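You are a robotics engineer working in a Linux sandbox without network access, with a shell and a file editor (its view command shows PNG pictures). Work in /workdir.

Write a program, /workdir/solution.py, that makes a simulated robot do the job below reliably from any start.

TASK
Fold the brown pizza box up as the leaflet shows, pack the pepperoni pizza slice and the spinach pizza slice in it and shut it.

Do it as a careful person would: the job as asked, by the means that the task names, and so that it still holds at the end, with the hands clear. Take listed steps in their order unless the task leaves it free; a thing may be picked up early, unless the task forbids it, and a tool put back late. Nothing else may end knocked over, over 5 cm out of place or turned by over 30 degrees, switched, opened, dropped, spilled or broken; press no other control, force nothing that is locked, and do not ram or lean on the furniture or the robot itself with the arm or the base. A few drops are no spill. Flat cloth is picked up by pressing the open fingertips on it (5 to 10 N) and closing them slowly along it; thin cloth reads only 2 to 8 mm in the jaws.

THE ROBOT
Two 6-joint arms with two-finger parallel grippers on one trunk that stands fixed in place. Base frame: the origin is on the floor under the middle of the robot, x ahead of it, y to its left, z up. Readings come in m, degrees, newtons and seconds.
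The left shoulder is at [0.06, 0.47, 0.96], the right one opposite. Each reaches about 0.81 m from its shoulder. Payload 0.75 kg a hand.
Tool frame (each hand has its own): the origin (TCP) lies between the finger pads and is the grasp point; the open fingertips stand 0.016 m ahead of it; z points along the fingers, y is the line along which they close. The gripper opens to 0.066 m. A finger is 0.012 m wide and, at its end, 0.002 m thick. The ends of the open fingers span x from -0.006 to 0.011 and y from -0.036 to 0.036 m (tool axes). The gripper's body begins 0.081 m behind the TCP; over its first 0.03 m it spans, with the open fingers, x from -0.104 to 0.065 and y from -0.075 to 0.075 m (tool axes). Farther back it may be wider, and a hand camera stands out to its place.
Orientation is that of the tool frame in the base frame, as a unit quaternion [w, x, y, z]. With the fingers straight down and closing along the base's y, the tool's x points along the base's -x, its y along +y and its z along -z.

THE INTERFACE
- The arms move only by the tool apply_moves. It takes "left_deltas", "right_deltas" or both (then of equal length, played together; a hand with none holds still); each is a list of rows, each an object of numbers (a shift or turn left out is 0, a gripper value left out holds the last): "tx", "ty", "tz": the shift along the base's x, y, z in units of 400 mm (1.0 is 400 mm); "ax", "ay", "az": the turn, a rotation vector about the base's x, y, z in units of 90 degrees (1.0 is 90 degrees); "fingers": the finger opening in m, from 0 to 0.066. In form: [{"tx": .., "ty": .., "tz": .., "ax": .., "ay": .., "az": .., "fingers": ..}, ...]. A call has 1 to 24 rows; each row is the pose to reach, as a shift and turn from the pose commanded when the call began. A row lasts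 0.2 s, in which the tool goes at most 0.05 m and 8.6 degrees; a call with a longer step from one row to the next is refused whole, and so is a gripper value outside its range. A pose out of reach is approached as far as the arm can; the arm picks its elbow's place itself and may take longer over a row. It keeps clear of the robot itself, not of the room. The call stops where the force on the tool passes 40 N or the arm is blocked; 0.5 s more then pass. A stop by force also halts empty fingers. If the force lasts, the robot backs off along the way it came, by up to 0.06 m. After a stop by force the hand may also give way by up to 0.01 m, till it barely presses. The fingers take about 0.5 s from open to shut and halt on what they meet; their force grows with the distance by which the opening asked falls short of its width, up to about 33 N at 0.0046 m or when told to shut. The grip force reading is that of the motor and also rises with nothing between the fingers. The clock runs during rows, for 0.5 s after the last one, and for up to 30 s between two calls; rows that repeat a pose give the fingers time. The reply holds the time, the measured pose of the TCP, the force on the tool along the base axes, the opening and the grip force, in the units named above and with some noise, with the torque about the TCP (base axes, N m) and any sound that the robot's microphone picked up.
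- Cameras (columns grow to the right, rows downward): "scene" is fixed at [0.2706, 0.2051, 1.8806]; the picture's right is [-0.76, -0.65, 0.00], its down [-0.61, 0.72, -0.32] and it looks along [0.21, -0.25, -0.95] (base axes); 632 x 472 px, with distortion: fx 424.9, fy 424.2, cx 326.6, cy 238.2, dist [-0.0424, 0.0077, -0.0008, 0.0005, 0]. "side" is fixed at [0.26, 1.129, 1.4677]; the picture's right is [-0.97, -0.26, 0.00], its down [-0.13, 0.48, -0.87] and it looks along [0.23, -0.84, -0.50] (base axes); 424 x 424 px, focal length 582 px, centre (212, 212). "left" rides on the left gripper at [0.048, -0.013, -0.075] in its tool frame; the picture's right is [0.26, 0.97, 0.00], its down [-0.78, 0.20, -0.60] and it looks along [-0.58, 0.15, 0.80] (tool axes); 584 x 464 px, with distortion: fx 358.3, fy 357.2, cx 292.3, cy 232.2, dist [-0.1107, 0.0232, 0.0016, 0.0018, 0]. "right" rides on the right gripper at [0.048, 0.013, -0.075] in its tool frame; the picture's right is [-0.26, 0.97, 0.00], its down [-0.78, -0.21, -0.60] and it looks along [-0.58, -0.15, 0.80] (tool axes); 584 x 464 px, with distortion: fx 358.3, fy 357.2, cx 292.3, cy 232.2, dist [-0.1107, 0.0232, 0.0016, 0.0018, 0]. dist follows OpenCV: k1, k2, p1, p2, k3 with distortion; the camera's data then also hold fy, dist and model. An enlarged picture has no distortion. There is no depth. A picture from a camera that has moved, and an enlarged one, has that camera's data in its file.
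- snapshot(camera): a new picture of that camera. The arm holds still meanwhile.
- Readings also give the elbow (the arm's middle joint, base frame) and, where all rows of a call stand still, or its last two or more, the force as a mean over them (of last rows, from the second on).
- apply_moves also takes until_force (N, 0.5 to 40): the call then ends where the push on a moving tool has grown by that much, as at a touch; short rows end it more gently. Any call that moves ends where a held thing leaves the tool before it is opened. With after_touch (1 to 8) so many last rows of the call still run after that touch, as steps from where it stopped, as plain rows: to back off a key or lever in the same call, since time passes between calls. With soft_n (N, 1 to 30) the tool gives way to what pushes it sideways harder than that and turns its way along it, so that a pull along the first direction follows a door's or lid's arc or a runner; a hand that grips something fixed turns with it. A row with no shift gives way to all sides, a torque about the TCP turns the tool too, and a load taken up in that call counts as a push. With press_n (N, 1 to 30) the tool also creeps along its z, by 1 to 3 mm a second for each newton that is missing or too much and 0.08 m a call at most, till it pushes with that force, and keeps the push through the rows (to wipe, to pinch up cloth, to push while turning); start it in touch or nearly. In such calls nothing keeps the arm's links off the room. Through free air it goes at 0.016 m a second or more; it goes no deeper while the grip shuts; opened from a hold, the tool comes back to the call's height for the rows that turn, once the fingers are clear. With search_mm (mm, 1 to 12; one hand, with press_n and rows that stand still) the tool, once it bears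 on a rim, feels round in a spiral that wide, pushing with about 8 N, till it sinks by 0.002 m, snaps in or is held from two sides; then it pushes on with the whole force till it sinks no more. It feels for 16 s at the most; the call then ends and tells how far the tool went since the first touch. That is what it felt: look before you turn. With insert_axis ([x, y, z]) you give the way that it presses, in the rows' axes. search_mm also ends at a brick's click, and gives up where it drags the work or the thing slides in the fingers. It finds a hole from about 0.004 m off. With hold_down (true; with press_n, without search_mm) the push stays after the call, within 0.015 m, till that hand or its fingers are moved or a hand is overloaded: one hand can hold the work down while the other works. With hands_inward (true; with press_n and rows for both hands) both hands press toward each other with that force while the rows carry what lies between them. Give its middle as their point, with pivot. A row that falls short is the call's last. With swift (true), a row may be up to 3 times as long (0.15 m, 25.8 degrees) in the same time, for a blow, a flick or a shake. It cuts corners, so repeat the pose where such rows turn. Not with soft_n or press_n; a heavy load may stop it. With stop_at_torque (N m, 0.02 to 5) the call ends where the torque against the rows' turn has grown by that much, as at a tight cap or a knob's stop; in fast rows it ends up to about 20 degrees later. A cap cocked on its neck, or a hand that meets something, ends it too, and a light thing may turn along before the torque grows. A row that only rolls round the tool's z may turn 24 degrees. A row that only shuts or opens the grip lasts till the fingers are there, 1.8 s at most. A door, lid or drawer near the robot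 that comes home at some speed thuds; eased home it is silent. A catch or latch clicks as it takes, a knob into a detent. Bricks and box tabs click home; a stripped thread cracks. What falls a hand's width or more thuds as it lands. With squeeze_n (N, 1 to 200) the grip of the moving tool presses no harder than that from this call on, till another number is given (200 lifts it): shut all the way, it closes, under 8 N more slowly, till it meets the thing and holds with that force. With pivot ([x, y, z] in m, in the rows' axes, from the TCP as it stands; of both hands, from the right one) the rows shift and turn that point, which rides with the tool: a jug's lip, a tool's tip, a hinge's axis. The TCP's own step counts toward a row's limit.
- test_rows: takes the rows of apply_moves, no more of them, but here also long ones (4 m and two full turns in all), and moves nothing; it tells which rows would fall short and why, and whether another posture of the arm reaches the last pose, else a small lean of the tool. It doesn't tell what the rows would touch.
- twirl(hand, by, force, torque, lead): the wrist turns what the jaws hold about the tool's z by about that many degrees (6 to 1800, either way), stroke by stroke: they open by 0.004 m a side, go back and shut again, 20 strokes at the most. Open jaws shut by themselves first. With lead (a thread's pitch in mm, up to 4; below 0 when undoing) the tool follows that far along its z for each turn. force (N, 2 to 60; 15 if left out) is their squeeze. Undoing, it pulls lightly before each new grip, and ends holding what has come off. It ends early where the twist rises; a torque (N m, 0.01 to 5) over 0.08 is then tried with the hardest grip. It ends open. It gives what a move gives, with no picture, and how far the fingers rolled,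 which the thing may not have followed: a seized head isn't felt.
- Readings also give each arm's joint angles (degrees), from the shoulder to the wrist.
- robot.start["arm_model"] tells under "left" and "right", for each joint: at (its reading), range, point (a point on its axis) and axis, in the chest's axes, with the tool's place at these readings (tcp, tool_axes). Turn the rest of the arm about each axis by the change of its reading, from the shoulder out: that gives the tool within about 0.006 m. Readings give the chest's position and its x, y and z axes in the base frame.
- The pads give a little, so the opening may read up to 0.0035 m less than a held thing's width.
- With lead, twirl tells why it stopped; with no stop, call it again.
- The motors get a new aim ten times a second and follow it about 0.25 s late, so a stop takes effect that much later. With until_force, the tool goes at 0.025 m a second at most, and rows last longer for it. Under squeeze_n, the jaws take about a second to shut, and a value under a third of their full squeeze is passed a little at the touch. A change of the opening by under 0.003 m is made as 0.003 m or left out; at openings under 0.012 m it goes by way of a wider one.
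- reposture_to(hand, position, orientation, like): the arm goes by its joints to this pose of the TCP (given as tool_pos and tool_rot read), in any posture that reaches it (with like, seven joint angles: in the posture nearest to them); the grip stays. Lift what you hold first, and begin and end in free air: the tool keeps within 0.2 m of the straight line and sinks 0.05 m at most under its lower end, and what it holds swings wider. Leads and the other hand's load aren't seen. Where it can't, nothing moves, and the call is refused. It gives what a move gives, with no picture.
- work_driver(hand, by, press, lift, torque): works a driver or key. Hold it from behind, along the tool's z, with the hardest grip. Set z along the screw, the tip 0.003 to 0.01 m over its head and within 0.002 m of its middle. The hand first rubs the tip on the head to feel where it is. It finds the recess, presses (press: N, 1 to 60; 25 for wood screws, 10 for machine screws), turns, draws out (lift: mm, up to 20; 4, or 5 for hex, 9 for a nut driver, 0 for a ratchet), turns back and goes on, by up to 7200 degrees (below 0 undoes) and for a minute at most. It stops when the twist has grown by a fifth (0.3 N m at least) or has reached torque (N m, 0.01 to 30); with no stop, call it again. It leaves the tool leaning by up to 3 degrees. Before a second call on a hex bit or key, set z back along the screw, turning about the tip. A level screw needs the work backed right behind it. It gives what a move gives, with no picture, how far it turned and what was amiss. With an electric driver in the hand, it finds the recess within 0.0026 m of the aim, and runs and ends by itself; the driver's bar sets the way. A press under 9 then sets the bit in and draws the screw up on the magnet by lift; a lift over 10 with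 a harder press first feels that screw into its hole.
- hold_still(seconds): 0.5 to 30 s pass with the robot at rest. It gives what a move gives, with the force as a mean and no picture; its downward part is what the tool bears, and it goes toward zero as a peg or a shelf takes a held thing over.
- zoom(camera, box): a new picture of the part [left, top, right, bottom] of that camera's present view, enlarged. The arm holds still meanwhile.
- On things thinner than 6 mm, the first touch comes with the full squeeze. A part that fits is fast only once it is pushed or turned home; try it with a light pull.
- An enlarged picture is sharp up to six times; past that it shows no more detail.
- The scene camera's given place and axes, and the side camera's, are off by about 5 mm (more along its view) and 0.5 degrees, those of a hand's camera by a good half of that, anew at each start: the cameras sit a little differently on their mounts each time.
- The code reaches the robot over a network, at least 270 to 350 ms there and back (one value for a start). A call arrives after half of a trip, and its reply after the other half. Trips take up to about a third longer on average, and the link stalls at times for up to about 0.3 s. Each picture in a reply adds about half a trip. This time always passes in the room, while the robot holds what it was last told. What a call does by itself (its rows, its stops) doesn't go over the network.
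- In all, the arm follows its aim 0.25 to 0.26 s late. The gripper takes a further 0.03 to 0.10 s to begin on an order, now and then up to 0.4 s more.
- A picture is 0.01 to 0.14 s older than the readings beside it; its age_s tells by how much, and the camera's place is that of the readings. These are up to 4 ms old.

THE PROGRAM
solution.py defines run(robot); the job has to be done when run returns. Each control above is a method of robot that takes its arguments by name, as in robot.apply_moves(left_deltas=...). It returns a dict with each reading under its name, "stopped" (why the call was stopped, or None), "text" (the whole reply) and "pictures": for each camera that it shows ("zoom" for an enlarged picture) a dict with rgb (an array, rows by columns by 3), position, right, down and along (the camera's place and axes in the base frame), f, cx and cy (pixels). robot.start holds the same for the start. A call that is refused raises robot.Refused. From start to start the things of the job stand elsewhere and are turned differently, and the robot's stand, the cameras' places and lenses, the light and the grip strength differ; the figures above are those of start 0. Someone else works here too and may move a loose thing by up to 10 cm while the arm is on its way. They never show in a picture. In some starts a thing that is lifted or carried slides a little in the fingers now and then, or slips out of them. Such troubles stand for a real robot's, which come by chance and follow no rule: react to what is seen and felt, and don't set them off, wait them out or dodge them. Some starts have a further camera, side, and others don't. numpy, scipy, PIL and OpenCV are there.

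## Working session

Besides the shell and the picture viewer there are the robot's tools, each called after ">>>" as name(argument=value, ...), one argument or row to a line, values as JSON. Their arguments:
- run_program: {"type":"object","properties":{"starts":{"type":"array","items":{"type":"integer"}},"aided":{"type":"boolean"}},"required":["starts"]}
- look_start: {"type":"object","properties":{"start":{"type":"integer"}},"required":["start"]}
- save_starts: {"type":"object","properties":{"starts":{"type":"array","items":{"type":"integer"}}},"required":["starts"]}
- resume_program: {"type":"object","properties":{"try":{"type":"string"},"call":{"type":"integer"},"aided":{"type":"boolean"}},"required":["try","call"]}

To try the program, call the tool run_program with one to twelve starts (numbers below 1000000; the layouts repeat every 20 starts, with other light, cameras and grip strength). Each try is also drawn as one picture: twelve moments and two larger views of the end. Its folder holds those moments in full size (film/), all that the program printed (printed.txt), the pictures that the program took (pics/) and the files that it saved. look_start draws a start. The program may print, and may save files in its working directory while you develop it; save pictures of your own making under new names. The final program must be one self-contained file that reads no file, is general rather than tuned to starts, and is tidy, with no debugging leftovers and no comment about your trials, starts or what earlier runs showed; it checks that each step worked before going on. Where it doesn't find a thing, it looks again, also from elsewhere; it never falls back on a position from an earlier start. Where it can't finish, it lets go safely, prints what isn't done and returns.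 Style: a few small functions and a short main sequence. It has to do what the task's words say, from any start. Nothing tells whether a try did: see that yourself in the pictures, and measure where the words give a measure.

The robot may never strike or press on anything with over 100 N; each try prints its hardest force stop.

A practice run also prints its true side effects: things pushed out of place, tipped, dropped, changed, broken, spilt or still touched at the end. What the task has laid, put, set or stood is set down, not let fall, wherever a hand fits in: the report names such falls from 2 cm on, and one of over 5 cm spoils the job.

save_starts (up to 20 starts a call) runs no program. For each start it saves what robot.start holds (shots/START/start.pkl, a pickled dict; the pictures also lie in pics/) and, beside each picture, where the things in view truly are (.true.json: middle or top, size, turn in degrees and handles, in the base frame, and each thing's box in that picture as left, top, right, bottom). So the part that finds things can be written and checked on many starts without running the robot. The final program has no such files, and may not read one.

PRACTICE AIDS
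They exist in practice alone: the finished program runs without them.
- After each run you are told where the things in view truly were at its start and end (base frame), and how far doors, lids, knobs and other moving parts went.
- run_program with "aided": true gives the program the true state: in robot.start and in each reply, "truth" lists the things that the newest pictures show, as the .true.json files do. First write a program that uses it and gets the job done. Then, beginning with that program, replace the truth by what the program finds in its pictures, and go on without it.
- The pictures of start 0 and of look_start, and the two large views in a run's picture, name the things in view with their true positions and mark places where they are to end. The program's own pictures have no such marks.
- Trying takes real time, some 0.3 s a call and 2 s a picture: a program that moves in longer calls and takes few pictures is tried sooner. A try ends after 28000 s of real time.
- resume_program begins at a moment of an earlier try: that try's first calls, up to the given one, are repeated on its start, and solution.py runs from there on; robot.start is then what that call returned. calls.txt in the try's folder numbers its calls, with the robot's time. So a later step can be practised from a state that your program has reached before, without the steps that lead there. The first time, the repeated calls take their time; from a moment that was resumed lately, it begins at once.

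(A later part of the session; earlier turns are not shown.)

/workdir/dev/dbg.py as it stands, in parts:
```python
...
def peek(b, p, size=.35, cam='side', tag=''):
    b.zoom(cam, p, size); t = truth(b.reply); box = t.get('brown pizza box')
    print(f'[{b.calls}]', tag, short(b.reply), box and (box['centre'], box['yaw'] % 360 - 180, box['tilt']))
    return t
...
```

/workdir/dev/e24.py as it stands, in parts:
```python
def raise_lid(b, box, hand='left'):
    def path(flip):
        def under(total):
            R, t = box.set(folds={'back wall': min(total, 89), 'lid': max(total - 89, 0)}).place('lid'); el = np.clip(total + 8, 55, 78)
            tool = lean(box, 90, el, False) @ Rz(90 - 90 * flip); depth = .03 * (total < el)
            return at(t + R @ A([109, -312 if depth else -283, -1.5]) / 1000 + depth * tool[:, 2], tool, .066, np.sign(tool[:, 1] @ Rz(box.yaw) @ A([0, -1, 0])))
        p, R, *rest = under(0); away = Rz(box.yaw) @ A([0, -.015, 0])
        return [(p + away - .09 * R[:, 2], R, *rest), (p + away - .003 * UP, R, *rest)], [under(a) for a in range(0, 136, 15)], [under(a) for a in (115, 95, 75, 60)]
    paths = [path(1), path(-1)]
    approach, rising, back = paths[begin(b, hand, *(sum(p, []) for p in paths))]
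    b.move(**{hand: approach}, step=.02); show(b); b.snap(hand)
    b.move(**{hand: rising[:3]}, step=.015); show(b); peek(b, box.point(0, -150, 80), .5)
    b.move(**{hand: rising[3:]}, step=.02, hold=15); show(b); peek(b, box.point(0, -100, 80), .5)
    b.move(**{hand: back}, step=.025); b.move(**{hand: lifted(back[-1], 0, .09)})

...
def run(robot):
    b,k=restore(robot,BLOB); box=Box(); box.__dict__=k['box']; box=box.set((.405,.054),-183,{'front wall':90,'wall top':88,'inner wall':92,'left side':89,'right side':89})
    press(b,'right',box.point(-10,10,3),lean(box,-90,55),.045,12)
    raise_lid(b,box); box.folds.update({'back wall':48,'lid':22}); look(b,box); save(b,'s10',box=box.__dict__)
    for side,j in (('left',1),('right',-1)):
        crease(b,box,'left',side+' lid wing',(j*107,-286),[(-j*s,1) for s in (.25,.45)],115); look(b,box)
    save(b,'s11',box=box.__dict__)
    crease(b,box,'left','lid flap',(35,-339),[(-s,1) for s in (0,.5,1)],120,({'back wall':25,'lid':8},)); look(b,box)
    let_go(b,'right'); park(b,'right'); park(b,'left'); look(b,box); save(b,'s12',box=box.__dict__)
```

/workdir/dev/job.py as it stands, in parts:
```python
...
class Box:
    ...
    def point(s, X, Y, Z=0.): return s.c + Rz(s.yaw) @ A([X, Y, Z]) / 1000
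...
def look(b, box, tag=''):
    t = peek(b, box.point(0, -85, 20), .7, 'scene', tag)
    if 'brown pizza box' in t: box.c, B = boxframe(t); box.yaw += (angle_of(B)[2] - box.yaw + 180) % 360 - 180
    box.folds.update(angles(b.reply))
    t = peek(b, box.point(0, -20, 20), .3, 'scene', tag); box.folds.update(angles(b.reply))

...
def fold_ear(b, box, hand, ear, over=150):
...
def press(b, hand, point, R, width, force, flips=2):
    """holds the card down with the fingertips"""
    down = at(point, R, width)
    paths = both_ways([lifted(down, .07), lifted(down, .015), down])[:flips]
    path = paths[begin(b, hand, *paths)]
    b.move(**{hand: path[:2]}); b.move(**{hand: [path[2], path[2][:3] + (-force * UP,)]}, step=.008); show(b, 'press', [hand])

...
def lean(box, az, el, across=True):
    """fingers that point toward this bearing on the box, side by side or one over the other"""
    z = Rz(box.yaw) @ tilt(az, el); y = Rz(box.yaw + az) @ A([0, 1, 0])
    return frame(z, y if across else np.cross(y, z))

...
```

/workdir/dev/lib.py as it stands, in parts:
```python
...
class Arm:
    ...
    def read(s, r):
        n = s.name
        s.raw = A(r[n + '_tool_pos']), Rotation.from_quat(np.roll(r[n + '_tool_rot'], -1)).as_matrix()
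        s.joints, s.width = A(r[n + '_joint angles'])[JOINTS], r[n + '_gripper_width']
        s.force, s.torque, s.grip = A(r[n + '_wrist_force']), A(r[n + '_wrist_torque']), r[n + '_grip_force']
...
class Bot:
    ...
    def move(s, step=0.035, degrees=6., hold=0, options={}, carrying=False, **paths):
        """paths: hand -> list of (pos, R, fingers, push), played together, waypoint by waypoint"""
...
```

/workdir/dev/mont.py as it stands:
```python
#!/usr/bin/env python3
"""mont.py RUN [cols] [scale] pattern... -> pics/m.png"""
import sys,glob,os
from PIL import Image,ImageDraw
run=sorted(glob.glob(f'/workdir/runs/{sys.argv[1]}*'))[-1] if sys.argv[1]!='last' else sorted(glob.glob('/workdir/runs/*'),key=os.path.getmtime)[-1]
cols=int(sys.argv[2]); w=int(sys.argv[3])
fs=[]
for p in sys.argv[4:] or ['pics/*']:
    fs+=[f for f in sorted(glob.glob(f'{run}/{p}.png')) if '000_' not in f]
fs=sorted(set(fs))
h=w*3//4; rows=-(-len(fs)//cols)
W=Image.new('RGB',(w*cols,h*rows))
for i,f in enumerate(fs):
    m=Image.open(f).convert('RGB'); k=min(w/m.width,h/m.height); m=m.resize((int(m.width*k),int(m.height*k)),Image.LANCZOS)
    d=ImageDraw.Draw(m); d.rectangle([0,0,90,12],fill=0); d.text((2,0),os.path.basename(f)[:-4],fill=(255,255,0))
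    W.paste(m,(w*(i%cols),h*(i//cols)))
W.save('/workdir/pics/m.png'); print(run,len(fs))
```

```bash
cd /workdir; cat dev/job.py dev/flat.py; cat dev/mk.sh dev/l.sh
```

```text
EDGE = 0.35
CLEAR = 0.88
class Box:
    def __init__(s): s.c, s.yaw, s.folds = A([0, 0, TABLE]), 0., {n: 0. for n in PANELS if n != 'base'}
    def set(s, c=None, yaw=None, folds={}):
        new = Box(); new.c, new.yaw, new.folds = s.c if c is None else A([c[0], c[1], TABLE]), s.yaw if yaw is None else yaw, s.folds | folds
        return new
    def place(s, panel='base'):
        R, t = placed(s.folds)[panel]
        return Rz(s.yaw) @ R, s.c + Rz(s.yaw) @ t
    def point(s, X, Y, Z=0.): return s.c + Rz(s.yaw) @ A([X, Y, Z]) / 1000
    def hold(s, panel, angle, xy, along, flip):
        """the pose of fingers that lie on both faces of a panel at this angle, their tips at xy, pointing along"""
        R, t = s.set(folds={panel: angle}).place(panel)
        return t + R @ A([*xy, 0]) / 1000, frame(R @ A([*along, 0]), flip * R[:, 2])

def look(b, box, tag=''):
    t = peek(b, box.point(0, -85, 20), .7, 'scene', tag)
    if 'brown pizza box' in t: box.c, B = boxframe(t); box.yaw += (angle_of(B)[2] - box.yaw + 180) % 360 - 180
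    box.folds.update(angles(b.reply))
    t = peek(b, box.point(0, -20, 20), .3, 'scene', tag); box.folds.update(angles(b.reply))

def lifted(pose, dz, back=0.): return (pose[0] + dz * UP - back * pose[1][:, 2],) + tuple(pose[1:3]) + (np.zeros(3),)

def begin(b, hand, *options):
    """goes to the start of the path, among these, that suits the arm best"""
    arm = b.arms[hand]
    options = [[lifted(path[0], max(0, CLEAR - path[0][0][2]))] + path for path in options]
    if arm.pos[2] < CLEAR - .005: b.reach(**{hand: (arm.pos + (CLEAR - arm.pos[2]) * UP,)})
    (score, joints), k = max(((arm.posture(path), k) for k, path in enumerate(options)), key=lambda x: x[0][0])
    if score < 1: print('posture', hand, k, round(score, 2))
    if joints is None: raise Failed('out of reach')
    b.travel(hand, options[k][0], joints)
    return k

def drag(b, box, shift):
    R = frame(-UP, Rz(box.yaw) @ A([1, 0, 0]))
    down = at(box.point(0, 0, 3), R, .04)
    b.reach(left=[lifted(down, .03), lifted(down, .01)], step=.02); b.touch('left', TABLE + .003)
    push = A([0, 0, -7])
    b.move(left=[down[:3] + (push,), (down[0] + shift, R, None, push + 3 * unit(shift))], step=.012); show(b, 'drag', ['left'])
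    b.reach(left=lifted((b.left.pos, R, None), .1)); box.c = box.c + shift

def side_path(box, name, flip, Y, over):
    k = 1 if 'left' in name else -1
    grip = lambda a, X=97.5: box.hold(name, a, (k * X, Y), (-k, 0), flip)
    R = grip(45)[1]
    def beside(a, el, depth, gap, w):
        R = grip(el)[1]
        return at(grip(a, 139.6)[0] + depth * R[:, 2] - flip * gap * R[:, 1], R, w, -flip)
    approach = [beside(0, el, depth, .009, .066) for el, depth in ((75, -.07), (75, -.02), (72, .004), (65, .015), (55, .026))]
    closing = [beside(a, 45, .042, gap, w) for a, w, gap in ((0, .066, .008), (0, .046, .002), (8, .036, .002), (16, .026, .002), (26, .015, .002))] + [at(*grip(45))]
    return approach, closing, [at(*grip(a)) for a in np.linspace(45, over, 12)]

def fold_side(b, box, name, Y=-40, over=115, places=[]):
    j = 1 if 'left' in name else -1
    def more(flip, slant):
        grip = lambda a, place=box: at(*place.hold(name, a, (j * 116, Y), (-j, j * slant), flip))
        return [grip(a) for a in (65, 95, 115, 135, 148)], [grip(a) for a in (125, 105, 85)] + [grip(90, place) for place in places]
    paths = [side_path(box, name, flip, Y, over) + more(flip, slant) for flip in (1, -1) for slant in (0, .3)]
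    k = begin(b, 'left', *(sum(p, []) for p in paths)); approach, closing, bending, tilting, back = paths[k]
    b.reach(left=approach[1]); show(b, '', ['left'])
    b.move(left=approach[2:] + closing[:1], step=.012); show(b, '', ['left'])
    b.move(left=closing, step=.004, hold=3, options=dict(squeeze_n=24)); show(b, 'shut', ['left'])
    b.move(left=bending + bending[3:4], degrees=5)
    b.move(left=(None, None, .016), hold=2); b.move(left=tilting[0][:2], step=.01, hold=1); b.move(left=(None, None, 0.), hold=4, options=dict(squeeze_n=200))
    b.move(left=tilting, degrees=5, hold=20); show(b, 'bent', ['left']); peek(b, tilting[0][0], .3)
    b.move(left=back, step=.02, degrees=5)
    release(b, 'left', .04); box.folds[name] = 82
    if places: box.c, box.yaw = places[-1].c, places[-1].yaw

def turning(box, to, n=12):
    """places of the blank on its way round, its middle keeping near the table's edge"""
    start, end = box.point(0, -85), to.point(0, -85)
    for f in np.linspace(0, 1, n + 1):
        yaw = box.yaw + f * (to.yaw - box.yaw); middle = start + f * (end - start)
        middle[0] += (EDGE + .03 - middle[0]) * min(1, 4 * f, 4 - 4 * f)
        yield box.set(middle + Rz(yaw) @ A([0, .085, 0]), yaw)

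def park(b, hand):
    k = 1 if hand == 'left' else -1
    begin(b, hand, [(A([.3, k * .6, 1.]), DOWN, None)])

def grasp(b, hand, squeeze, *options, aside=np.zeros(3)):
    """takes a panel between the fingers, at the first pose of the path that suits the arm best, and returns the rest of it"""
    k = begin(b, hand, *([lifted(path[0], 0, .07)] + path for path in options)); path = options[k]
    down = path[0][0] + aside, path[0][1], .056
    b.reach(**{hand: lifted(down, 0, .05)}); b.snap(hand)
    if not b.move(**{hand: [down, path[0][:2]]}, step=.02): raise Failed('blocked')
    show(b, 'down', [hand])
    b.move(**{hand: (None, None, 0.)}, options=dict(squeeze_n=squeeze), hold=4); show(b, 'shut', [hand])
    return path[1:]

def release(b, hand, width=.03):
    arm = b.arms[hand]
    b.move(**{hand: (None, None, width)}, hold=2)
    b.reach(**{hand: lifted(arm.goal + (None,), 0, .06)}, step=.025)

def slide(b, box, hand, wall, Y, places):
    k = 1 if 'left' in wall else -1
    path = grasp(b, hand, 24, *([at(*place.hold(wall, a, (k * 108, Y), (-k, 0), flip)) for a, place in [(82, box)] + [(96, p) for p in places]] for flip in (1, -1)))
    b.move(**{hand: path}, step=.02, degrees=5, hold=1); show(b, 'slid', [hand])
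    release(b, hand, .05); box.c, box.yaw = places[-1].c, places[-1].yaw

def fold_ear(b, box, hand, ear, over=150):
    k, j = 1 if 'left' in ear else -1, 1 if 'front' in ear else -1
    folds = box.folds; box = box.set(folds={ear.split()[0] + ' side': 88})
    angles = [box.folds[ear]] + list(np.linspace(box.folds[ear] + 5, over, 15)) + list(np.linspace(over, .58 * over, 5))
    path = grasp(b, hand, 24, *([at(*box.hold(ear, a, (k * 118, j * 130), (-k, 0), flip)) for a in angles] for flip in (1, -1)), aside=Rz(box.yaw) @ A([k * .011, 0, 0]))
    b.move(**{hand: path[:15]}, degrees=7.5, hold=14); show(b, 'bent', [hand]); peek(b, path[0][0], .4)
    b.move(**{hand: path[15:]}, degrees=6)
    release(b, hand, .02); folds[ear] = .58 * over

def viewpoint(target, az, height=.17):
    x = -A([np.cos(np.radians(az)), np.sin(np.radians(az)), 0])
    return A(target) + height * UP + (height + .01) * .72 * x, frame(-UP, np.cross(-UP, x)), .066

def both_ways(path):
    return path, [(p, R @ Rz(180), *rest) for p, R, *rest in path]

def press(b, hand, point, R, width, force, flips=2):
    """holds the card down with the fingertips"""
    down = at(point, R, width)
    paths = both_ways([lifted(down, .07), lifted(down, .015), down])[:flips]
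    path = paths[begin(b, hand, *paths)]
    b.move(**{hand: path[:2]}); b.move(**{hand: [path[2], path[2][:3] + (-force * UP,)]}, step=.008); show(b, 'press', [hand])

def let_go(b, hand):
    arm = b.arms[hand]
    b.move(**{hand: [arm.goal + (None, np.zeros(3)), lifted(arm.goal + (None,), .08)]}, step=.025)

def lean(box, az, el, across=True):
    """fingers that point toward this bearing on the box, side by side or one over the other"""
    z = Rz(box.yaw) @ tilt(az, el); y = Rz(box.yaw + az) @ A([0, 1, 0])
    return frame(z, y if across else np.cross(y, z))

def prong(box, point, el, gap, flip, outer):
    """one of two fingers that stand one behind the other, leaning toward the front, with its tip at this point"""
    R = lean(box, -90, el, False) @ Rz(90 - 90 * flip)
    return at(point, R, gap / 1000, np.sign(R[:, 1] @ Rz(box.yaw) @ A([0, outer, 0])))

def raise_front(b, box, X=68):
    def path(flip):
        def under(a):
            R, t = box.set(folds={'front wall': a}).place('front wall'); el = np.clip(a, 45, 60)
            depth = 25 * (a < 50)
            return prong(box, t + R @ A([X, 197 if depth else 175, -1.5]) / 1000 + depth / 1000 * lean(box, -90, el)[:, 2], el, 66, flip, 1)
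        return [prong(box, box.point(X, Y, Z), el, 66, flip, 1) for Y, Z, el in ((217, 70, 62), (217, 15, 56), (213, -12, 48), (186, -25, 45))], [under(a) for a in (0, 15, 30, 45, 60, 75, 90)]
    paths = [path(1), path(-1)]
    approach, rising = paths[begin(b, 'right', *(sum(p, []) for p in paths))]
    b.move(right=approach[:2]); b.snap('right')
    b.move(right=approach[2:], step=.012); show(b, '', ['right']); peek(b, box.point(0, 140, 20), .3)
    b.move(right=rising[:3], step=.01); show(b, '', ['right']); peek(b, box.point(0, 140, 20), .3)
    b.move(right=rising[3:], step=.012, hold=15); show(b); peek(b, box.point(0, 90, 40), .3)
    b.move(right=[rising[5], rising[4], rising[3], lifted(rising[3], .02, .05)], step=.02)

def roll_over(b, box, X=0):
    def path(flip):
        def face(a, psi, el, gap, off=1.5):
            R, t = box.set(folds={'front wall': a, 'wall top': min(psi - 25, 90), 'inner wall': max(psi - 90, 25)}).place('inner wall')
            return prong(box, t + R @ A([X, 182, -off]) / 1000, el, gap, flip, -1)
        first = face(45, 55, 65, 60, 15)
        return [lifted(first, .07), first], [face(*r) for r in ((52, 66, 65, 60), (66, 72, 65, 60), (80, 80, 65, 58), (88, 92, 65, 52), (90, 105, 67, 46), (90, 120, 70, 41), (90, 135, 75, 34), (90, 150, 80, 26), (90, 165, 86, 18), (90, 180, 90, 12))]
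    paths = [path(1), path(-1)]
    rising, rolling = paths[begin(b, 'right', *(p + q for p, q in paths))]
    b.move(right=rising)
    for i in range(0, 10, 2): b.move(right=rolling[i:i + 2], step=.005); show(b, str(i), ['right']); peek(b, box.point(0, 90, 40), .3); b.snap('left')
    b.move(right=(None, None, 0.), options=dict(squeeze_n=30), hold=4); show(b, 'pinched'); peek(b, box.point(0, 90, 40), .3); b.snap('left')
    let_go(b, 'left')
    release(b, 'right', .04)

def shove(b, box, hand, shift):
    arm = b.arms[hand]
    b.move(**{hand: [(None, None, None, arm.push + 4 * unit(shift)), (arm.goal[0] + shift,), (None, None, None, arm.push)]}, step=.015); show(b, 'shoved', [hand])
    box.c = box.c + shift

def strip_path(box, flip, X, el=52):
    def grip(a, psi=0, Y=165):
        return box.set(folds={'front wall': a, 'wall top': psi / 5}).hold('inner wall', psi * .8, (X, Y), (0, -1), flip)
    def beside(a, el, depth, gap, w):
        R = grip(el)[1]
        return at(grip(0, a, 197)[0] + depth * R[:, 2] - flip * gap * R[:, 1], R, w, -flip)
    approach = [beside(0, e, depth, .009, .066) for e, depth in ((75, -.07), (75, -.02), (72, .004), (65, .015), (58, .023))]
    closing = [beside(a, el, depth, gap, w) for a, depth, w, gap in ((0, .03, .066, .008), (0, .03, .05, .002), (10, .032, .038, .002), (20, .032, .027, .002), (32, .032, .016, .002))] + [at(*grip(10, el - 10))]
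    rising = [at(*grip(a, p)) for a, p in ((25, 32), (40, 25), (60, 18), (75, 15), (89, 12))]
    rolling = [at(*grip(a, p)) for a, p in ((70, 40), (50, 60), (30, 80), (15, 102))]
    return approach, closing, rising, rolling, [at(*grip(a, p)) for a, p in ((30, 75), (45, 55))]

def fold_strip(b, box, X=55):
    paths = [strip_path(box, flip, X) for flip in (1, -1)]
    approach, closing, rising, rolling, back = paths[begin(b, 'right', *(sum(p, []) for p in paths))]
    b.move(right=approach[1]); b.move(right=approach[2:] + closing[:1], step=.012); show(b, '', ['right'])
    b.move(right=closing, step=.004, hold=3, options=dict(squeeze_n=200)); show(b, 'shut', ['right']); peek(b, box.point(0, 120, 30), .3)
    b.move(right=rising, degrees=5, step=.015, hold=15); show(b, 'risen', ['right']); peek(b, box.point(0, 120, 30), .3)
    b.move(right=rolling, degrees=5, step=.015, hold=18); show(b, 'rolled', ['right']); peek(b, box.point(0, 120, 30), .3)
    b.move(right=back, degrees=5); release(b, 'right', .03); peek(b, box.point(0, 120, 30), .3)
P0=np.vstack([RIM[n][0] for n in RIM])+[0,0,.003]; N0=np.vstack([RIM[n][1] for n in RIM])
def fitflat(v,c,B,pivot):
    im=gaussian_filter(v.rgb.astype(float),(.8,.8,0)); r,g,b=im[...,0],im[...,1],im[...,2]
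    S=2*r-g-.5*b; green=(g>1.12*r)&(g>25); brown=(r>1.08*g)&(r>70)
    P=c+P0@B.T; N=N0@B.T; x=np.zeros(6)
    def pose(x):
        Q=turn(x[3:]); return Q@v.R,pivot+Q@(v.p-pivot)+x[:3]/1000
    for rng in (45,35,25,18,12,8,5,4,3):
        R,p=pose(x); u=v.project(P,R,p); t=v.project(P+.001*np.cross([0,0,1],N),R,p)-u; n=np.c_[t[:,1],-t[:,0]]; n/=np.linalg.norm(n,axis=1)[:,None]+1e-9
        n*=np.sign(((v.project(P+.001*N,R,p)-u)*n).sum(1))[:,None]
        ok=((P-p)@R[:,2]>.03)&(u>3).all(1)&(u<[580,460]).all(1)
        d=np.arange(-rng-8,rng+8.1,.5); L=u[:,None]+d[:,None]*n[:,None]
        get=lambda I,o=1: map_coordinates(I.astype(float),[L[...,1],L[...,0]],order=o)
        s=get(S); G=(np.roll(s,2,1)-np.roll(s,-2,1))*(np.roll(get(brown,0),6,1))*np.maximum(np.roll(get(green,0),-8,1),np.roll(get(green,0),-15,1)); G[:,:16]=0; G[:,-16:]=0
        k=(G*np.exp(-(d/rng)**2/2)).argmax(1); ok&=G[np.arange(len(k)),k]>25
        tg=u+d[k][:,None]*n
        f=lambda x: np.r_[((v.project(P[ok],*pose(x))-tg[ok])*n[ok]).sum(1),x[:3]/8*rng/4,x[3:]/4*rng/4]
        sol=least_squares(f,x,loss='cauchy',f_scale=rng/4); x=sol.x
    sd=np.sqrt(np.diag(np.linalg.inv(sol.jac.T@sol.jac)))
    return x,sd,ok.sum()
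def calflat(b,h,c,B):
    arm=b.arms[h]; v=View(b.snap(h)); v.p=arm.pos+arm.twist@(v.p-arm.raw[0]); v.R=arm.twist@v.R
    x,sd,n=fitflat(v,c,B,arm.pos); print('cal',h,x.round(1),sd.round(1),n); arm.correct(x[:3]/1000,turn(x[3:]))
def check(arm,path,q=None):
    q=arm.q if q is None else q; Q=[]; last=arm.goal
    for w in path:
        n=int(np.ceil(rows_needed(last,w,.03,5)))
        for f in np.arange(1,n+1)/n:
            p,R=between(last,w,f); q,m=arm.solve(p-arm.shift,arm.twist.T@R,q)
        Q.append(np.r_[q,m*1000]); last=w
    return A(Q).round(0)
#!/bin/bash
# mk.sh [-s RUN/state.pkl] files... -> solution.py
cd /workdir; blob=""
if [ "$1" = "-s" ]; then f=$(ls runs/$2*/$3.pkl | tail -1); blob=$(python3 -c "import base64,zlib;print('BLOB='+repr(base64.b64encode(zlib.compress(open('$f','rb').read())).decode()))"); shift 3; fi
( cat dev/dbg.py dev/lib.py dev/box.py; echo "$blob"; cat "$@" ) > solution.py; python3 -m py_compile solution.py
#!/bin/bash
cd /workdir; d=$(ls -dt runs/* | head -1); f=$(find $d -name log.txt); if [ -n "$1" ]; then sed -E "s/ ($1)=[-0-9.]+//g" $f; else cat $f; fi
```

```bash
cd /workdir; cat dev/e18.py; echo ------; cat dev/e20.py; echo ------; cat dev/e22.py; echo -----; cat dev/e23.py; echo; cat dev/mock.py
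```

```text
def run(robot):
    b=Bot(robot); box=Box(); t=truth(robot.start); box.c,B=boxframe(t); box.yaw=angle_of(B)[2]
    begin(b,'right',[viewpoint(box.point(0,-230),90)]); calflat(b,'right',box.c,B)
    park(b,'right')
    begin(b,'left',[viewpoint(box.point(0,0),-90)]); calflat(b,'left',box.c,B)
    begin(b,'left',[at(box.point(0,0,60),frame(-UP,Rz(box.yaw)@A([1,0,0])),.04)])
    drag(b,box,A([.44-box.c[0],0,0])); look(b,box)
    fold_side(b,box,'right side'); look(b,box)
    slide(b,box,'left','right side',-50,list(turning(box,box.set((.442,.19),-182),14)))
    park(b,'left'); look(b,box); save(b,'s3',box=box.__dict__)
    fold_side(b,box,'left side',Y=-10,places=[box.set((.39,.22),-180)])
    park(b,'left'); look(b,box); save(b,'s4',box=box.__dict__)
    for side,X in (('right',70),('left',-70)):
        press(b,'right',box.point(X,185,3),lean(box,-90,50,False),0.,5)
        for ear in ('front','back'): fold_ear(b,box,'left',f'{side} {ear} ear',152)
        let_go(b,'right')
    park(b,'right'); look(b,box); save(b,'s5',box=box.__dict__)
    press(b,'left',box.point(0,-50,3),lean(box,90,72)@Rz(180),.045,10,1)
    raise_front(b,box)
    shove(b,box,'left',A([.40,.07,TABLE])-box.c); look(b,box); save(b,'s6',box=box.__dict__)
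    roll_over(b,box); park(b,'right'); park(b,'left'); look(b,box); save(b,'s7',box=box.__dict__)
------
def run(robot):
    b,k=restore(robot,BLOB); box=Box(); box.__dict__=k['box']
    slide(b,box,'left','left side',-20,[box.set((.39,.15),-184),box.set((.40,.05),-188)]); park(b,'left'); look(b,box)
    press(b,'left',box.point(0,-55,3),lean(box,90,72)@Rz(180),.045,9,1); save(b,'s6',box=box.__dict__)
    fold_strip(b,box); save(b,'s7',box=box.__dict__)
    roll_over(b,box); park(b,'right'); park(b,'left'); look(b,box); save(b,'s8',box=box.__dict__)
------
def strip_path(box, flip, X):
    def slant(el): return box.hold('front wall', el, (X, 0), (0, -1), flip)[1]
    def beside(a, el, depth, gap, X=X):
        return at(box.hold('front wall', a, (X, 197), (0, -1), flip)[0] + depth * slant(el)[:, 2] - flip * gap * slant(el)[:, 1], slant(el), .066, -flip)
    def corner(a, top, gap=.013, Y=139):
        R, t = box.set(folds={'front wall': a}).place('front wall')
        return at(t + R @ A([10, Y, 1.5]) / 1000, slant(a + top + 10 - top / 20), gap, flip)
    approach = [beside(0, e, depth, .009) for e, depth in ((75, -.07), (75, -.02), (72, .004), (65, .015), (58, .023))]
    lifting = [beside(a, 55, depth, gap) for a, depth, gap in ((0, .03, .008), (0, .03, .002), (10, .034, .002), (20, .04, .002), (32, .044, .002))]
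    rising = [beside(45, 60, .046, .002, 30), beside(60, 72, .05, .002, 10), corner(78, 0, .02), corner(89, 0)]
    creasing = [corner(a, top) for a, top in ((55, 0), (28, 10), (22, 30), (20, 50), (18, 72), (16, 92))]
    return approach, lifting, rising, creasing, [corner(30, 70), corner(46, 48)]

def fold_strip(b, box, X=55):
    paths = [strip_path(box, flip, X) for flip in (1, -1)]
    approach, lifting, rising, creasing, back = paths[begin(b, 'right', *(sum(p, []) for p in paths))]
    def tag(push=0): show(b, f'{np.round(push, 1)} {b.right.fingers:.3f}', ['right']); peek(b, box.point(0, 110, 40), .25)
    b.move(right=approach[1]); b.move(right=approach[2:] + lifting[:1], step=.012)
    b.move(right=lifting + rising, degrees=5, step=.008, hold=15); tag()
    b.move(right=creasing[:2], degrees=5, step=.01); tag()
    b.follow('right', creasing[2:], 10, tag); b.move(right=(None,), hold=12); tag(); b.snap('right')
    b.move(right=[p[:3] + (0 * UP,) for p in back], degrees=5); release(b, 'right', .02); tag()

def roll_over(b, box, X=-5):
    def path(flip):
        def face(a, top, inner, el, clear, off=1.5, Y=186):
            now = box.set(folds={'front wall': a, 'wall top': top, 'inner wall': inner})
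            R, t = now.place('inner wall'); tip = t + R @ A([X, Y, -off]) / 1000
            R, t = now.place('wall top'); out = np.cross(Rz(box.yaw)[:, 0], lean(box, -90, el)[:, 2])
            gap = (t + R @ A([X, 144.6, 0]) / 1000 - tip) @ out * 1000 + 1.5
            return prong(box, tip - UP * np.interp(inner, (40, 80), (0, .005)), el, np.clip(gap + clear, 0, 66), flip, -1)
        first = face(42, 42, 2, 65, 70, 15)
        return [lifted(first, .07), first], [face(*r) for r in ((54, 48, 4, 65, 70), (70, 54, 6, 65, 70), (82, 58, 9, 66, 60), (89, 60, 12, 68, 40), (89, 70, 14, 70, 30), (89, 80, 15, 72, 25), (89, 85, 20, 75, 20), (89, 85, 30, 78, 15), (89, 87, 38, 80, 10), (89, 88, 48, 82, 6), (89, 89, 58, 85, 3), (89, 90, 68, 88, 1), (89, 90, 78, 90, 0), (90, 90, 88, 90, 0))]
    paths = [path(1), path(-1)]
    rising, rolling = paths[begin(b, 'right', *(p + q for p, q in paths))]
    b.move(right=rising); b.move(right=rolling[:2], step=.005)
    def tag(push=0): show(b, f'{np.round(push, 1)} {b.right.fingers:.3f}', ['right']); peek(b, box.point(0, 90, 40), .25)
    b.follow('right', rolling[2:], 14, tag)
    let_go(b, 'left')
    b.move(right=(None, None, 0.), options=dict(squeeze_n=30), hold=4); tag(); save(b,'s8',box=box.__dict__)
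    for F in (10,17,24): b.move(right=(None,None,None,-F*UP),hold=4); tag(F)
    b.move(right=(None, None, .03, np.zeros(3)), hold=3); tag()
    release(b, 'right', .05)
def run(robot):
    b,k=restore(robot,BLOB); box=Box(); box.__dict__=k['box']
    fold_strip(b,box); box=box.set((.400,.052),-186); save(b,'s7',box=box.__dict__)
    roll_over(b,box); park(b,'right'); park(b,'left'); look(b,box); save(b,'s9',box=box.__dict__)
-----
def run(robot):
    b,k=restore(robot,BLOB); box=Box(); box.__dict__=k['box']; box=box.set((.405,.056),-183)
    for a in b.arms.values(): a.read(robot.start); a.restart()
    park(b,'left')
    press(b,'right',box.point(-10,93,53),lean(box,-90,90),.05,4)
    for F in (8,14,20,26,0):
        b.move(right=(None,None,None,-F*UP),hold=8); show(b,str(F),['right']); peek(b, box.point(0, 90, 10), .22)
    let_go(b,'right'); park(b,'right'); peek(b, box.point(0, 90, 10), .22); save(b,'s9',box=box.__dict__)

#!/usr/bin/env python3
"""kinematic dry run of solution.py (look/peek are no-ops)"""
import os,sys,pickle,builtins,numpy as np
os.chdir('/tmp'); G={'__name__':'sol'}; exec(open('/workdir/solution.py').read(),G)
from scipy.spatial.transform import Rotation
quiet=len(sys.argv)>1 and sys.argv[1]=='q'
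G['print']=lambda *a: None if quiet and not str(a[0]).startswith('posture') else builtins.print(*a)
G['look']=lambda *a,**k: None; G['peek']=lambda *a,**k: {}; G['save']=lambda *a,**k: None; G['show']=lambda *a,**k: None
for n in ('sight','calflat','jlog','probe'): G[n]=lambda *a,**k: None
Bot=G['Bot']; Bot.snap=lambda s,c: None
Bot.touch=lambda s,*a,**k: None
def call(s,name,**k):
    s.calls+=1; s.reply={'stopped':None,'text':''}
    for h,a in s.arms.items():
        if name=='reposture_to' and k['hand']==h:
            a.raw=np.array(k['position']),Rotation.from_quat(np.roll(k['orientation'],-1)).as_matrix(); a.joints=np.delete(k['like'],2); last[h]=a.raw[0]+SPH[:,:3]@a.raw[1].T
        if h+'_deltas' in k:
            a.raw=a.goal[0]-a.shift,a.twist.T@a.goal[1]; a.joints=a.q; a.width=max(a.fingers,.002)
    return s.reply
Bot.call=call
Arm=G['Arm']; cmd=Arm.command
PARTS=np.array([(x,y,z) for z in(-.081,-.111) for x,y in((.02,.075),(-.02,.075),(.02,-.075),(-.02,-.075),(-.104,.025),(-.104,-.025))]+[(.062,0,-.065),(0,.05,0),(0,-.05,0)]+[(.035*c,.035*d,-.2) for c,d in((1,0),(-1,0),(0,1),(0,-1))])
seen=set()
SPH=np.array([(0,y,-.096,.025) for y in(-.06,-.02,.02,.06)]+[(-.045,0,-.096,.03),(-.08,0,-.096,.03),(.048,0,-.085,.03),(0,0,-.14,.04),(0,0,-.2,.04),(0,0,-.05,.03),(0,0,-.01,.015)])
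last={}
def command(s,p,R,push):
    P=p+PARTS@R.T; d=np.maximum(P[:,0]-.18,P[:,2]-.835).min()
    if d<.012 and (k:=(s.name,round(d*200))) not in seen: seen.add(k); builtins.print('NEAR SLAB',s.name,p,round(d*1000))
    last[s.name]=p+SPH[:,:3]@R.T
    if len(last)==2:
        d=(np.linalg.norm(last['left'][:,None]-last['right'],axis=2)-SPH[:,3]-SPH[:,3,None]).min()
        if d<.04 and (k:=('h',round(d*100))) not in seen: seen.add(k); builtins.print('NEAR HAND',s.name,p,round(d*1000))
    return cmd(s,p,R,push)
Arm.command=command
import json
class R: start=pickle.load(open('/workdir/shots/12/start.pkl','rb'))|{'truth':json.load(open('/workdir/shots/12/pics/000_scene.true.json'))['things']}
G['run'](R); builtins.print('mock ok')
```

>>> resume_program(
  try="043_start12",
  call=256,
  aided=true,
)

```text
start 12: the program ran to its end; ended at 568 s after 62 calls; force stops 0; side effects: none; picture: runs/044_start12/film.png
truly, at the start (base frame, m): brown pizza box middle [0.466, 0.235, 0.741], turned -179.0 degrees; pepperoni pizza slice middle [0.537, -0.281, 0.763], turned -80.0 degrees; brown pizza box inside top [0.466, 0.233, 0.743], turned -179.0 degrees; spinach pizza slice middle [0.672, -0.264, 0.763], turned -87.0 degrees; brown pizza box right back ear middle [0.354, 0.111, 0.741], turned to 0.0 degrees (shut 90.0, open 0.0); brown pizza box right side middle [0.35, 0.232, 0.741], turned to 0.0 degrees (shut 90.0, open 0.0); brown pizza box back wall middle [0.469, 0.114, 0.741], turned to -0.0 degrees (shut 90.0, open 0.0); brown pizza box right lid wing middle [0.366, -0.008, 0.741], turned to 0.0 degrees (shut 90.0, open 0.0); brown pizza box lid middle [0.472, -0.002, 0.741], turned to 0.0 degrees (shut 90.0, open 0.0);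 brown pizza box right front ear middle [0.347, 0.354, 0.741], turned to -0.0 degrees (shut 90.0, open 0.0); brown pizza box left back ear middle [0.584, 0.117, 0.741], turned to 0.0 degrees (shut 90.0, open 0.0); brown pizza box front wall middle [0.463, 0.355, 0.741], turned to -0.0 degrees (shut 90.0, open 0.0); brown pizza box left side middle [0.582, 0.237, 0.741], turned to 0.0 degrees (shut 90.0, open 0.0); brown pizza box wall top middle [0.462, 0.383, 0.741], turned to -0.0 degrees (shut 90.0, open 0.0); brown pizza box left lid wing middle [0.578, -0.002, 0.741], turned to 0.0 degrees (shut 90.0, open 0.0); brown pizza box lid flap middle [0.475, -0.113, 0.741], turned to 0.0 degrees (shut 90.0, open 0.0)
truly, at the end (base frame, m): brown pizza box middle [0.403, 0.057, 0.741], turned -2.0 degrees; pepperoni pizza slice middle [0.537, -0.281, 0.763], turned -80.0 degrees; brown pizza box inside top [0.404, 0.059, 0.743], turned -2.0 degrees; spinach pizza slice middle [0.672, -0.264, 0.763], turned -87.0 degrees; brown pizza box lid flap middle [0.413, 0.379, 0.817], turned to 64.2 degrees (shut 90.0, open 0.0); brown pizza box left lid wing middle [0.315, 0.29, 0.787], turned to 63.4 degrees (shut 90.0, open 0.0); brown pizza box lid middle [0.41, 0.289, 0.77], turned to 15.6 degrees (shut 90.0, open 0.0); brown pizza box right lid wing middle [0.506, 0.284, 0.787], turned to 63.1 degrees (shut 90.0, open 0.0)
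truly, parts that move: brown pizza box right back ear turns from 90 (shut) to 0 (open) degrees: 0 at the start, 0 to 80.6 on the way, 80.5 at the end; brown pizza box right side turns from 90 (shut) to 0 (open) degrees: 0 at the start, 0 to 89 on the way, 89 at the end; brown pizza box back wall turns from 90 (shut) to 0 (open) degrees: -0 at the start, -1 to 18.3 on the way, 1.7 at the end; brown pizza box right lid wing turns from 90 (shut) to 0 (open) degrees: 0 at the start, 0 to 111 on the way, 63.1 at the end; brown pizza box lid turns from 90 (shut) to 0 (open) degrees: 0 at the start, -0.2 to 30.8 on the way, 15.6 at the end; brown pizza box right front ear turns from 90 (shut) to 0 (open) degrees: -0 at the start, -0 to 89.6 on the way, 89.6 at the end; brown pizza box left back ear turns from 90 (shut) to 0 (open) degrees: 0 at the start, 0 to 86.4 on the way, 86.3 at the end; brown pizza box front wall turns from 90 (shut) to 0 (open) degrees: -0 at the start, -0 to 89.6 on the way, 89.4 at the end
```

```bash
cd /workdir; dev/l.sh 'lbe|rbe|lfe|rfe|ls|rs|fw|wt|iw'; python3 dev/mont.py last 4 400 'pics/*zoom'
```

```text
[243] press r p[0.4171 0.0374 0.762 ] err[3.1 3.1 5.9] r[ 0.7 -0.5  0.1] F[ 0.8 -1.6 22.8] w0.0454
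[245]  l p[0.3107 0.3512 0.7437] err[-0.7  0.  -0.8] r[0.2 0.2 0.1] F[-5.  -0.1  4.8] w0.0659
[245]  r p[0.4171 0.0375 0.762 ] err[3.1 3.2 5.9] r[ 0.9 -0.5  0. ] F[ 1.1 -1.5 22.7] w0.0454
[247]  l p[0.3087 0.3088 0.8546] err[-0.5  0.6 -0.7] r[0.1 0.5 0.3] F[-1.   0.1 -8. ] w0.0659
[247]  r p[0.4172 0.0375 0.762 ] err[3.2 3.2 5.9] r[ 0.9 -0.6  0. ] F[ 0.3 -1.5 22.2] w0.0454
[248]  bw=18.3 llw=0.8 l=13.3 rlw=0.6 ([0.406, 0.057, 0.741], 177.0, 0)
[250]  l p[0.2955 0.0307 0.9115] err[ 0.8 -0.9  0.6] r[ 0.  -0.1  0.2] F[-3.8  7.7 -0.1] w0.0659
[250]  r p[0.4174 0.0376 0.762 ] err[3.4 3.3 5.9] r[ 0.9 -0.6 -0.2] F[-2.  -1.4 22. ] w0.0454
[251]  bw=2.3 llw=1.4 l=19.6 rlw=0.6 ([0.406, 0.057, 0.741], 177.0, 0)
[254]  bw=2.3 llw=1.4 l=19.6 rlw=0.6 ([0.407, 0.057, 0.741], 177.0, 0)
[255]  bw=2.3 llw=1.4 l=19.6 ([0.407, 0.057, 0.741], 177.0, 0)
SAVED s10 at call 255
[259] down l p[0.3117 0.3531 0.802 ] err[ 0.2  0.8 -0.4] r[-0.   0.4  0.2] F[2.1 1.7 3.8] w0.0556
[260] shut l p[0.3117 0.3528 0.8016] err[ 0.2  0.5 -0.8] r[ 0.2 -0.1  0.1] F[3.7 0.7 0.4] w0.0019
[262] bent l p[0.3466 0.3423 0.8221] err[ 2.  -0.5  0.4] r[-0.6 -1.6 -0.9] F[-1.4 -2.1  2.6] w0.0021
[262] bent r p[0.4163 0.0386 0.7617] err[2.3 4.3 5.6] r[ 1.  -0.8  0.1] F[-0.3 -1.2 21.8] w0.0454
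[263]  llw=111.7 l=17.6 ([0.405, 0.058, 0.741], 178.0, 0)
[267]  bw=1.5 llw=63.4 l=17.6 rlw=0.6 ([0.405, 0.058, 0.741], 178.0, 0)
[268]  bw=1.5 llw=63.4 ([0.405, 0.058, 0.741], 178.0, 0)
[273] down l p[0.5254 0.3467 0.7922] err[-0.6 -0.  -2.1] r[0.1 0.1 0. ] F[15.1  1.9 -8.6] w0.0559
[274] shut l p[0.5256 0.3459 0.7935] err[-0.4 -0.8 -0.8] r[-0.2  0.  -0. ] F[8.5 0.  0.4] w0.0019
[276] bent l p[0.4938 0.3445 0.8116] err[ 1.5  3.5 -2.6] r[-0.   2.2  2.2] F[10.5  1.8 -8.4] w0.0019
[276] bent r p[0.4149 0.0397 0.7621] err[0.9 5.4 6. ] r[ 1.  -0.6  0.3] F[-1.7 -0.9 22. ] w0.0456
[277]  l=9.7 lf=-10.9 rlw=111.0 ([0.404, 0.059, 0.741], 179.0, 0)
[281]  bw=4.0 l=12.9 lf=-1.4 rlw=63.1 ([0.404, 0.059, 0.741], 179.0, 0)
[282]  bw=4.0 lf=-1.4 rlw=63.1 ([0.404, 0.059, 0.741], 179.0, 0)
SAVED s11 at call 282
[287] down l p[0.375  0.4059 0.8047] err[-0.1  0.4 -0.6] r[0.2 0.3 0.2] F[2.6 2.5 1.8] w0.0559
[288] shut l p[0.3748 0.4056 0.8046] err[-0.3  0.1 -0.7] r[ 0.  -0.1  0.1] F[-0.2  1.1  2.2] w0.0019
[290] bent l p[0.3727 0.327  0.8727] err[-1.  -1.5 -1.1] r[ 0.1 -0.4  0. ] F[-4.   3.4  0.4] w0.0019
[290] bent r p[0.416  0.0398 0.7618] err[2.  5.5 5.7] r[ 1.1 -0.5 -0.5] F[-1.   0.3 20.5] w0.0456
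[291]  bw=6.7 llw=63.4 l=30.4 lf=114.0 ([0.405, 0.06, 0.741], 178.0, 0)
[295]  bw=1.5 llw=63.4 l=15.5 lf=64.2 ([0.405, 0.06, 0.741], 178.0, 0)
[296]  bw=1.5 llw=63.4 lf=64.2 ([0.405, 0.06, 0.741], 178.0, 0)
[301]  llw=63.4 l=15.6 lf=64.2 rlw=63.1 ([0.403, 0.057, 0.741], 178.0, 0)
[302]  llw=63.4 l=15.6 lf=64.2 rlw=63.1 ([0.403, 0.057, 0.741], 178.0, 0)
SAVED s12 at call 302
/workdir/runs/044_start12 16
```

View /workdir/pics/m.png

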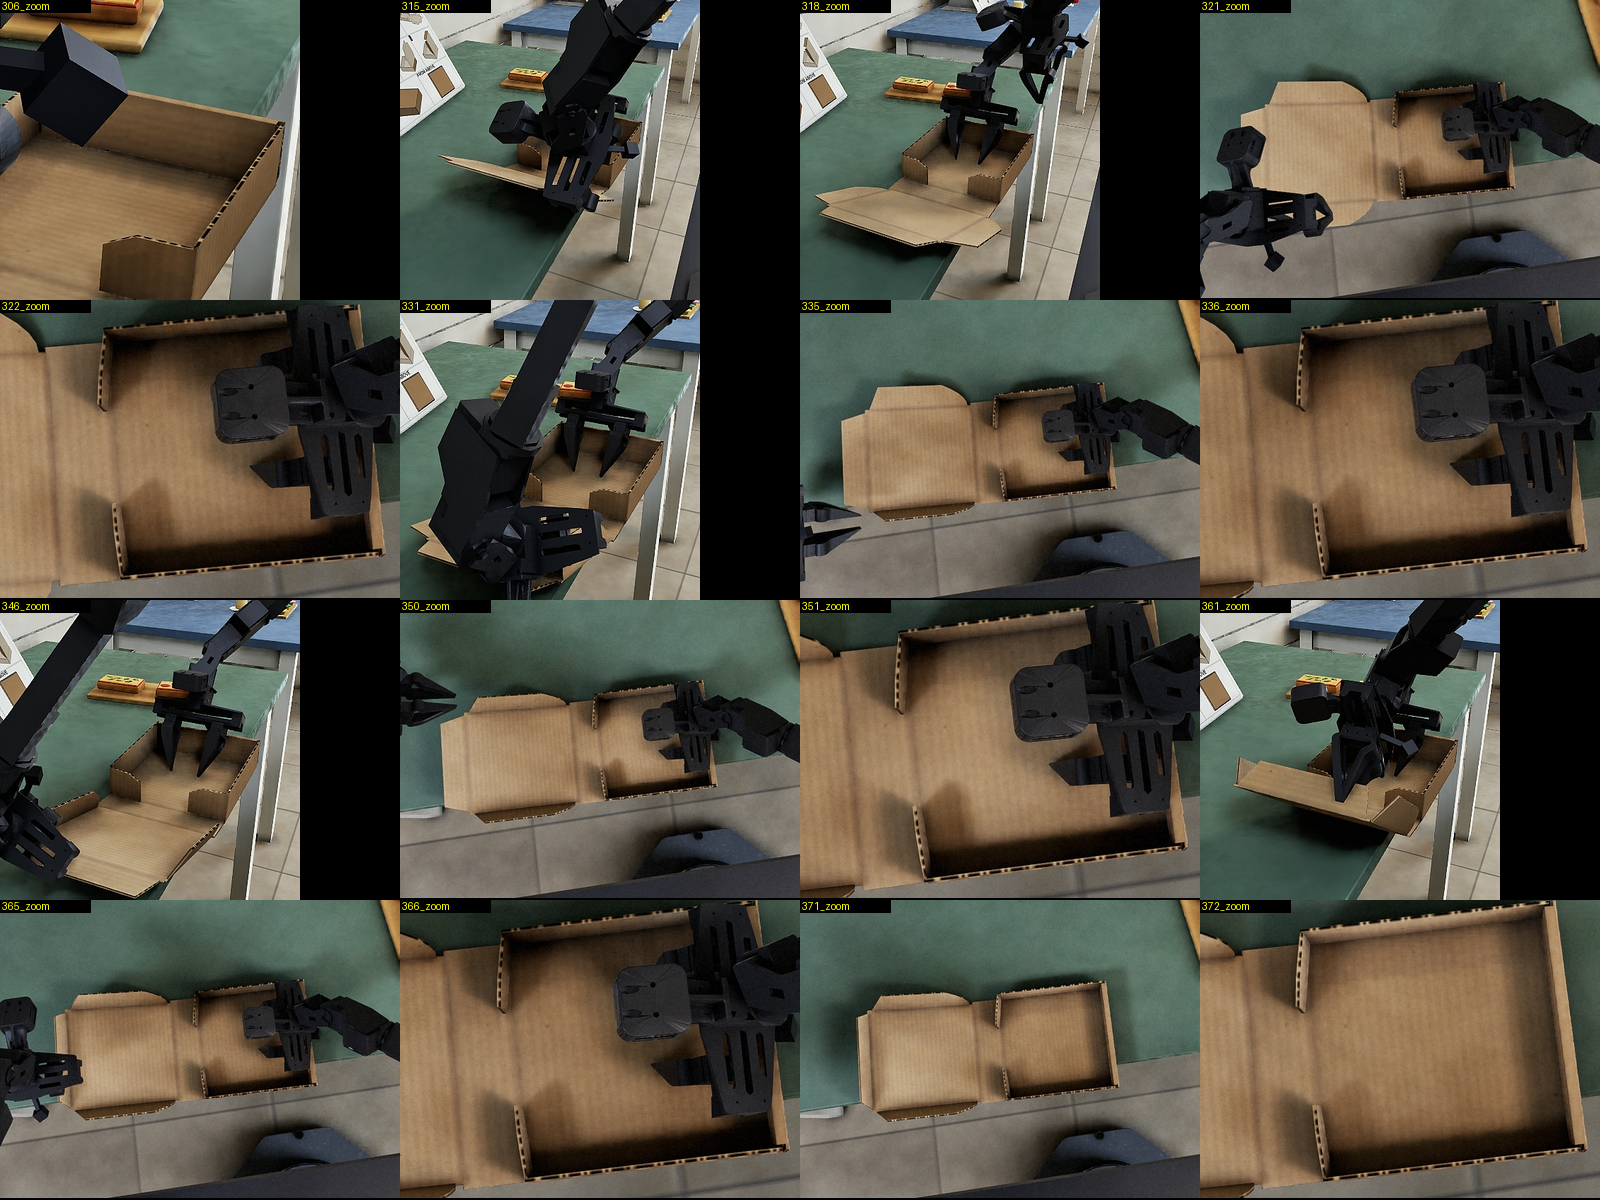

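```bash
cd /workdir
grep -E "bent|rbe" runs/032*/log.txt | cut -c1-170 | head -20
python3 - <<'E'
s=open('/workdir/dev/e24.py').read()
s=s.replace("""    press(b,'right',box.point(-10,10,3),lean(box,-90,55),.045,12)
""","""    press(b,'right',box.point(-25,45,3),lean(box,-90,55),.045,12)
    box.folds['right back ear']=80; fold_ear(b,box,'left','right back ear',168); look(b,box)
""")
s=s.replace("b.move(**{hand: rising[3:]}, step=.02, hold=15)","b.move(**{hand: rising[3:5]}, step=.02); peek(b, box.point(0, -150, 80), .5); b.move(**{hand: rising[5:]}, step=.02, hold=15)")
open('/workdir/dev/e25.py','w').write(s)
E
dev/mk.sh -s 043 s9 dev/flat.py dev/job.py dev/e25.py; python3 dev/mock.py q
```

```text
[58] bent l p[0.3814 0.193  0.7701] err[-0.6 -4.   7.1] r[-0.2 -0.3 -0.3] F[-12.7   5.7  15.1] w0.0029
[59]  lbe=-12.4 lfe=-12.4 llw=1.0 ls=140.5 rbe=-1.0 rfe=-1.0 rs=81.4 ([0.435, 0.184, 0.741], 178.0, 0)
[65]  lbe=-1.1 llw=1.0 ls=82.2 rbe=-1.0 rlw=0.8 ([0.387, 0.218, 0.741], 179.0, 0)
[66]  lbe=-1.1 llw=1.0 ls=82.2 rbe=-1.0 rlw=0.8 ([0.387, 0.218, 0.741], 179.0, 0)
[76] bent l p[0.4612 0.1517 0.7866] err[-0.5 -3.9  2. ] r[-0.4 -0.1  1.9] F[-9.1  6.2  2.1] w0.0027
[77]  lbe=-1.1 lfe=-1.0 ls=81.9 rbe=-1.0 rfe=143.5 rlw=0.8 rs=70.0 ([0.394, 0.216, 0.75], 176.0, 10)
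[88] bent l p[0.4597 0.2804 0.7817] err[-4.2  2.7 -2.9] r[ 0.9  0.8 -7.4] F[-13.1   7.4   3.3] w0.0036
[89]  fw=-2.3 iw=1.3 lbe=-1.0 lfe=-0.9 ls=81.6 rbe=139.7 rfe=81.9 rlw=0.8 rs=71.0 ([0.387, 0.217, 0.748], 179.0, 8)
[105] bent l p[0.3133 0.1601 0.785 ] err[3.2 1.9 0.4] r[ 0.  -0.1  0.2] F[ 6.7 -6.8 -4.9] w0.0021
[106]  fw=-1.7 iw=0.9 lbe=-1.0 lfe=150.3 llw=0.9 ls=88.3 rbe=80.5 rfe=81.9 rs=73.5 ([0.381, 0.219, 0.742], -179.0, 0)
[117] bent l p[0.3138 0.2783 0.785 ] err[ 1.5 -2.1  0.4] r[-0.2 -0.5 -0.3] F[ 7.8 -7.2 -5.9] w0.0021
[118]  fw=-1.4 iw=0.9 lbe=153.1 lfe=85.8 llw=0.9 ls=85.9 rbe=80.4 rfe=81.8 rs=73.5 ([0.387, 0.219, 0.742], -180.0, 0)
[125]  fw=-0.7 lbe=87.6 lfe=85.8 llw=0.9 ls=82.5 rbe=80.4 rfe=81.8 rlw=0.7 rs=73.5 ([0.385, 0.218, 0.742], -179.0, 0)
[126]  fw=-0.7 lbe=87.6 lfe=85.8 llw=0.9 ls=82.5 rbe=80.4 rfe=81.8 rlw=0.7 rs=73.5 ([0.385, 0.218, 0.742], -179.0, 0)
[135]  lbe=87.6 lfe=85.8 llw=0.9 ls=82.5 rbe=80.4 rfe=81.8 rs=73.5 ([0.385, 0.218, 0.741], -179.0, 0)
[137]  fw=21.4 iw=7.1 lbe=87.6 lfe=85.8 llw=0.9 ls=82.5 rbe=80.4 rfe=81.8 rs=73.5 wt=8.3 ([0.385, 0.218, 0.741], -179.0, 0)
[140]  fw=90.0 iw=4.3 lbe=87.6 lfe=89.9 llw=0.9 ls=82.1 rbe=80.4 rfe=90.4 rs=73.5 wt=5.4 ([0.385, 0.218, 0.741], -179.0, 0)
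[143]  fw=45.1 iw=0.8 lbe=87.1 lfe=85.0 llw=0.9 ls=81.9 rbe=79.9 rfe=80.9 rs=73.5 wt=0.6 ([0.407, 0.079, 0.741], -178.0, 0)
[144]  fw=45.1 iw=0.8 lbe=87.1 lfe=85.0 llw=0.9 ls=81.9 rbe=79.9 rfe=80.9 rs=73.5 wt=0.6 ([0.407, 0.079, 0.741], -178.0, 0)
[148]  fw=90.5 iw=2.5 lbe=87.1 lfe=90.4 llw=0.9 ls=81.4 rbe=79.9 rfe=90.7 rs=73.5 wt=3.1 ([0.408, 0.079, 0.741], -178.0, 0)
NEAR HAND left [0.4787 0.15   0.8019] 39
NEAR HAND left [0.4671 0.1506 0.7852] 33
NEAR HAND left [0.4745 0.1192 0.7849] 21
NEAR HAND left [0.4799 0.1138 0.7847] 12
mock ok
```

```bash
cd /workdir; sed -i "s/press(b,'right',box.point(-25,45,3),lean(box,-90,55),.045,12)/press(b,'right',box.point(-15,93,51),lean(box,-90,60),.06,12)/" dev/e25.py; dev/mk.sh -s 043 s9 dev/flat.py dev/job.py dev/e25.py; python3 dev/mock.py q
```

```text
mock ok
```

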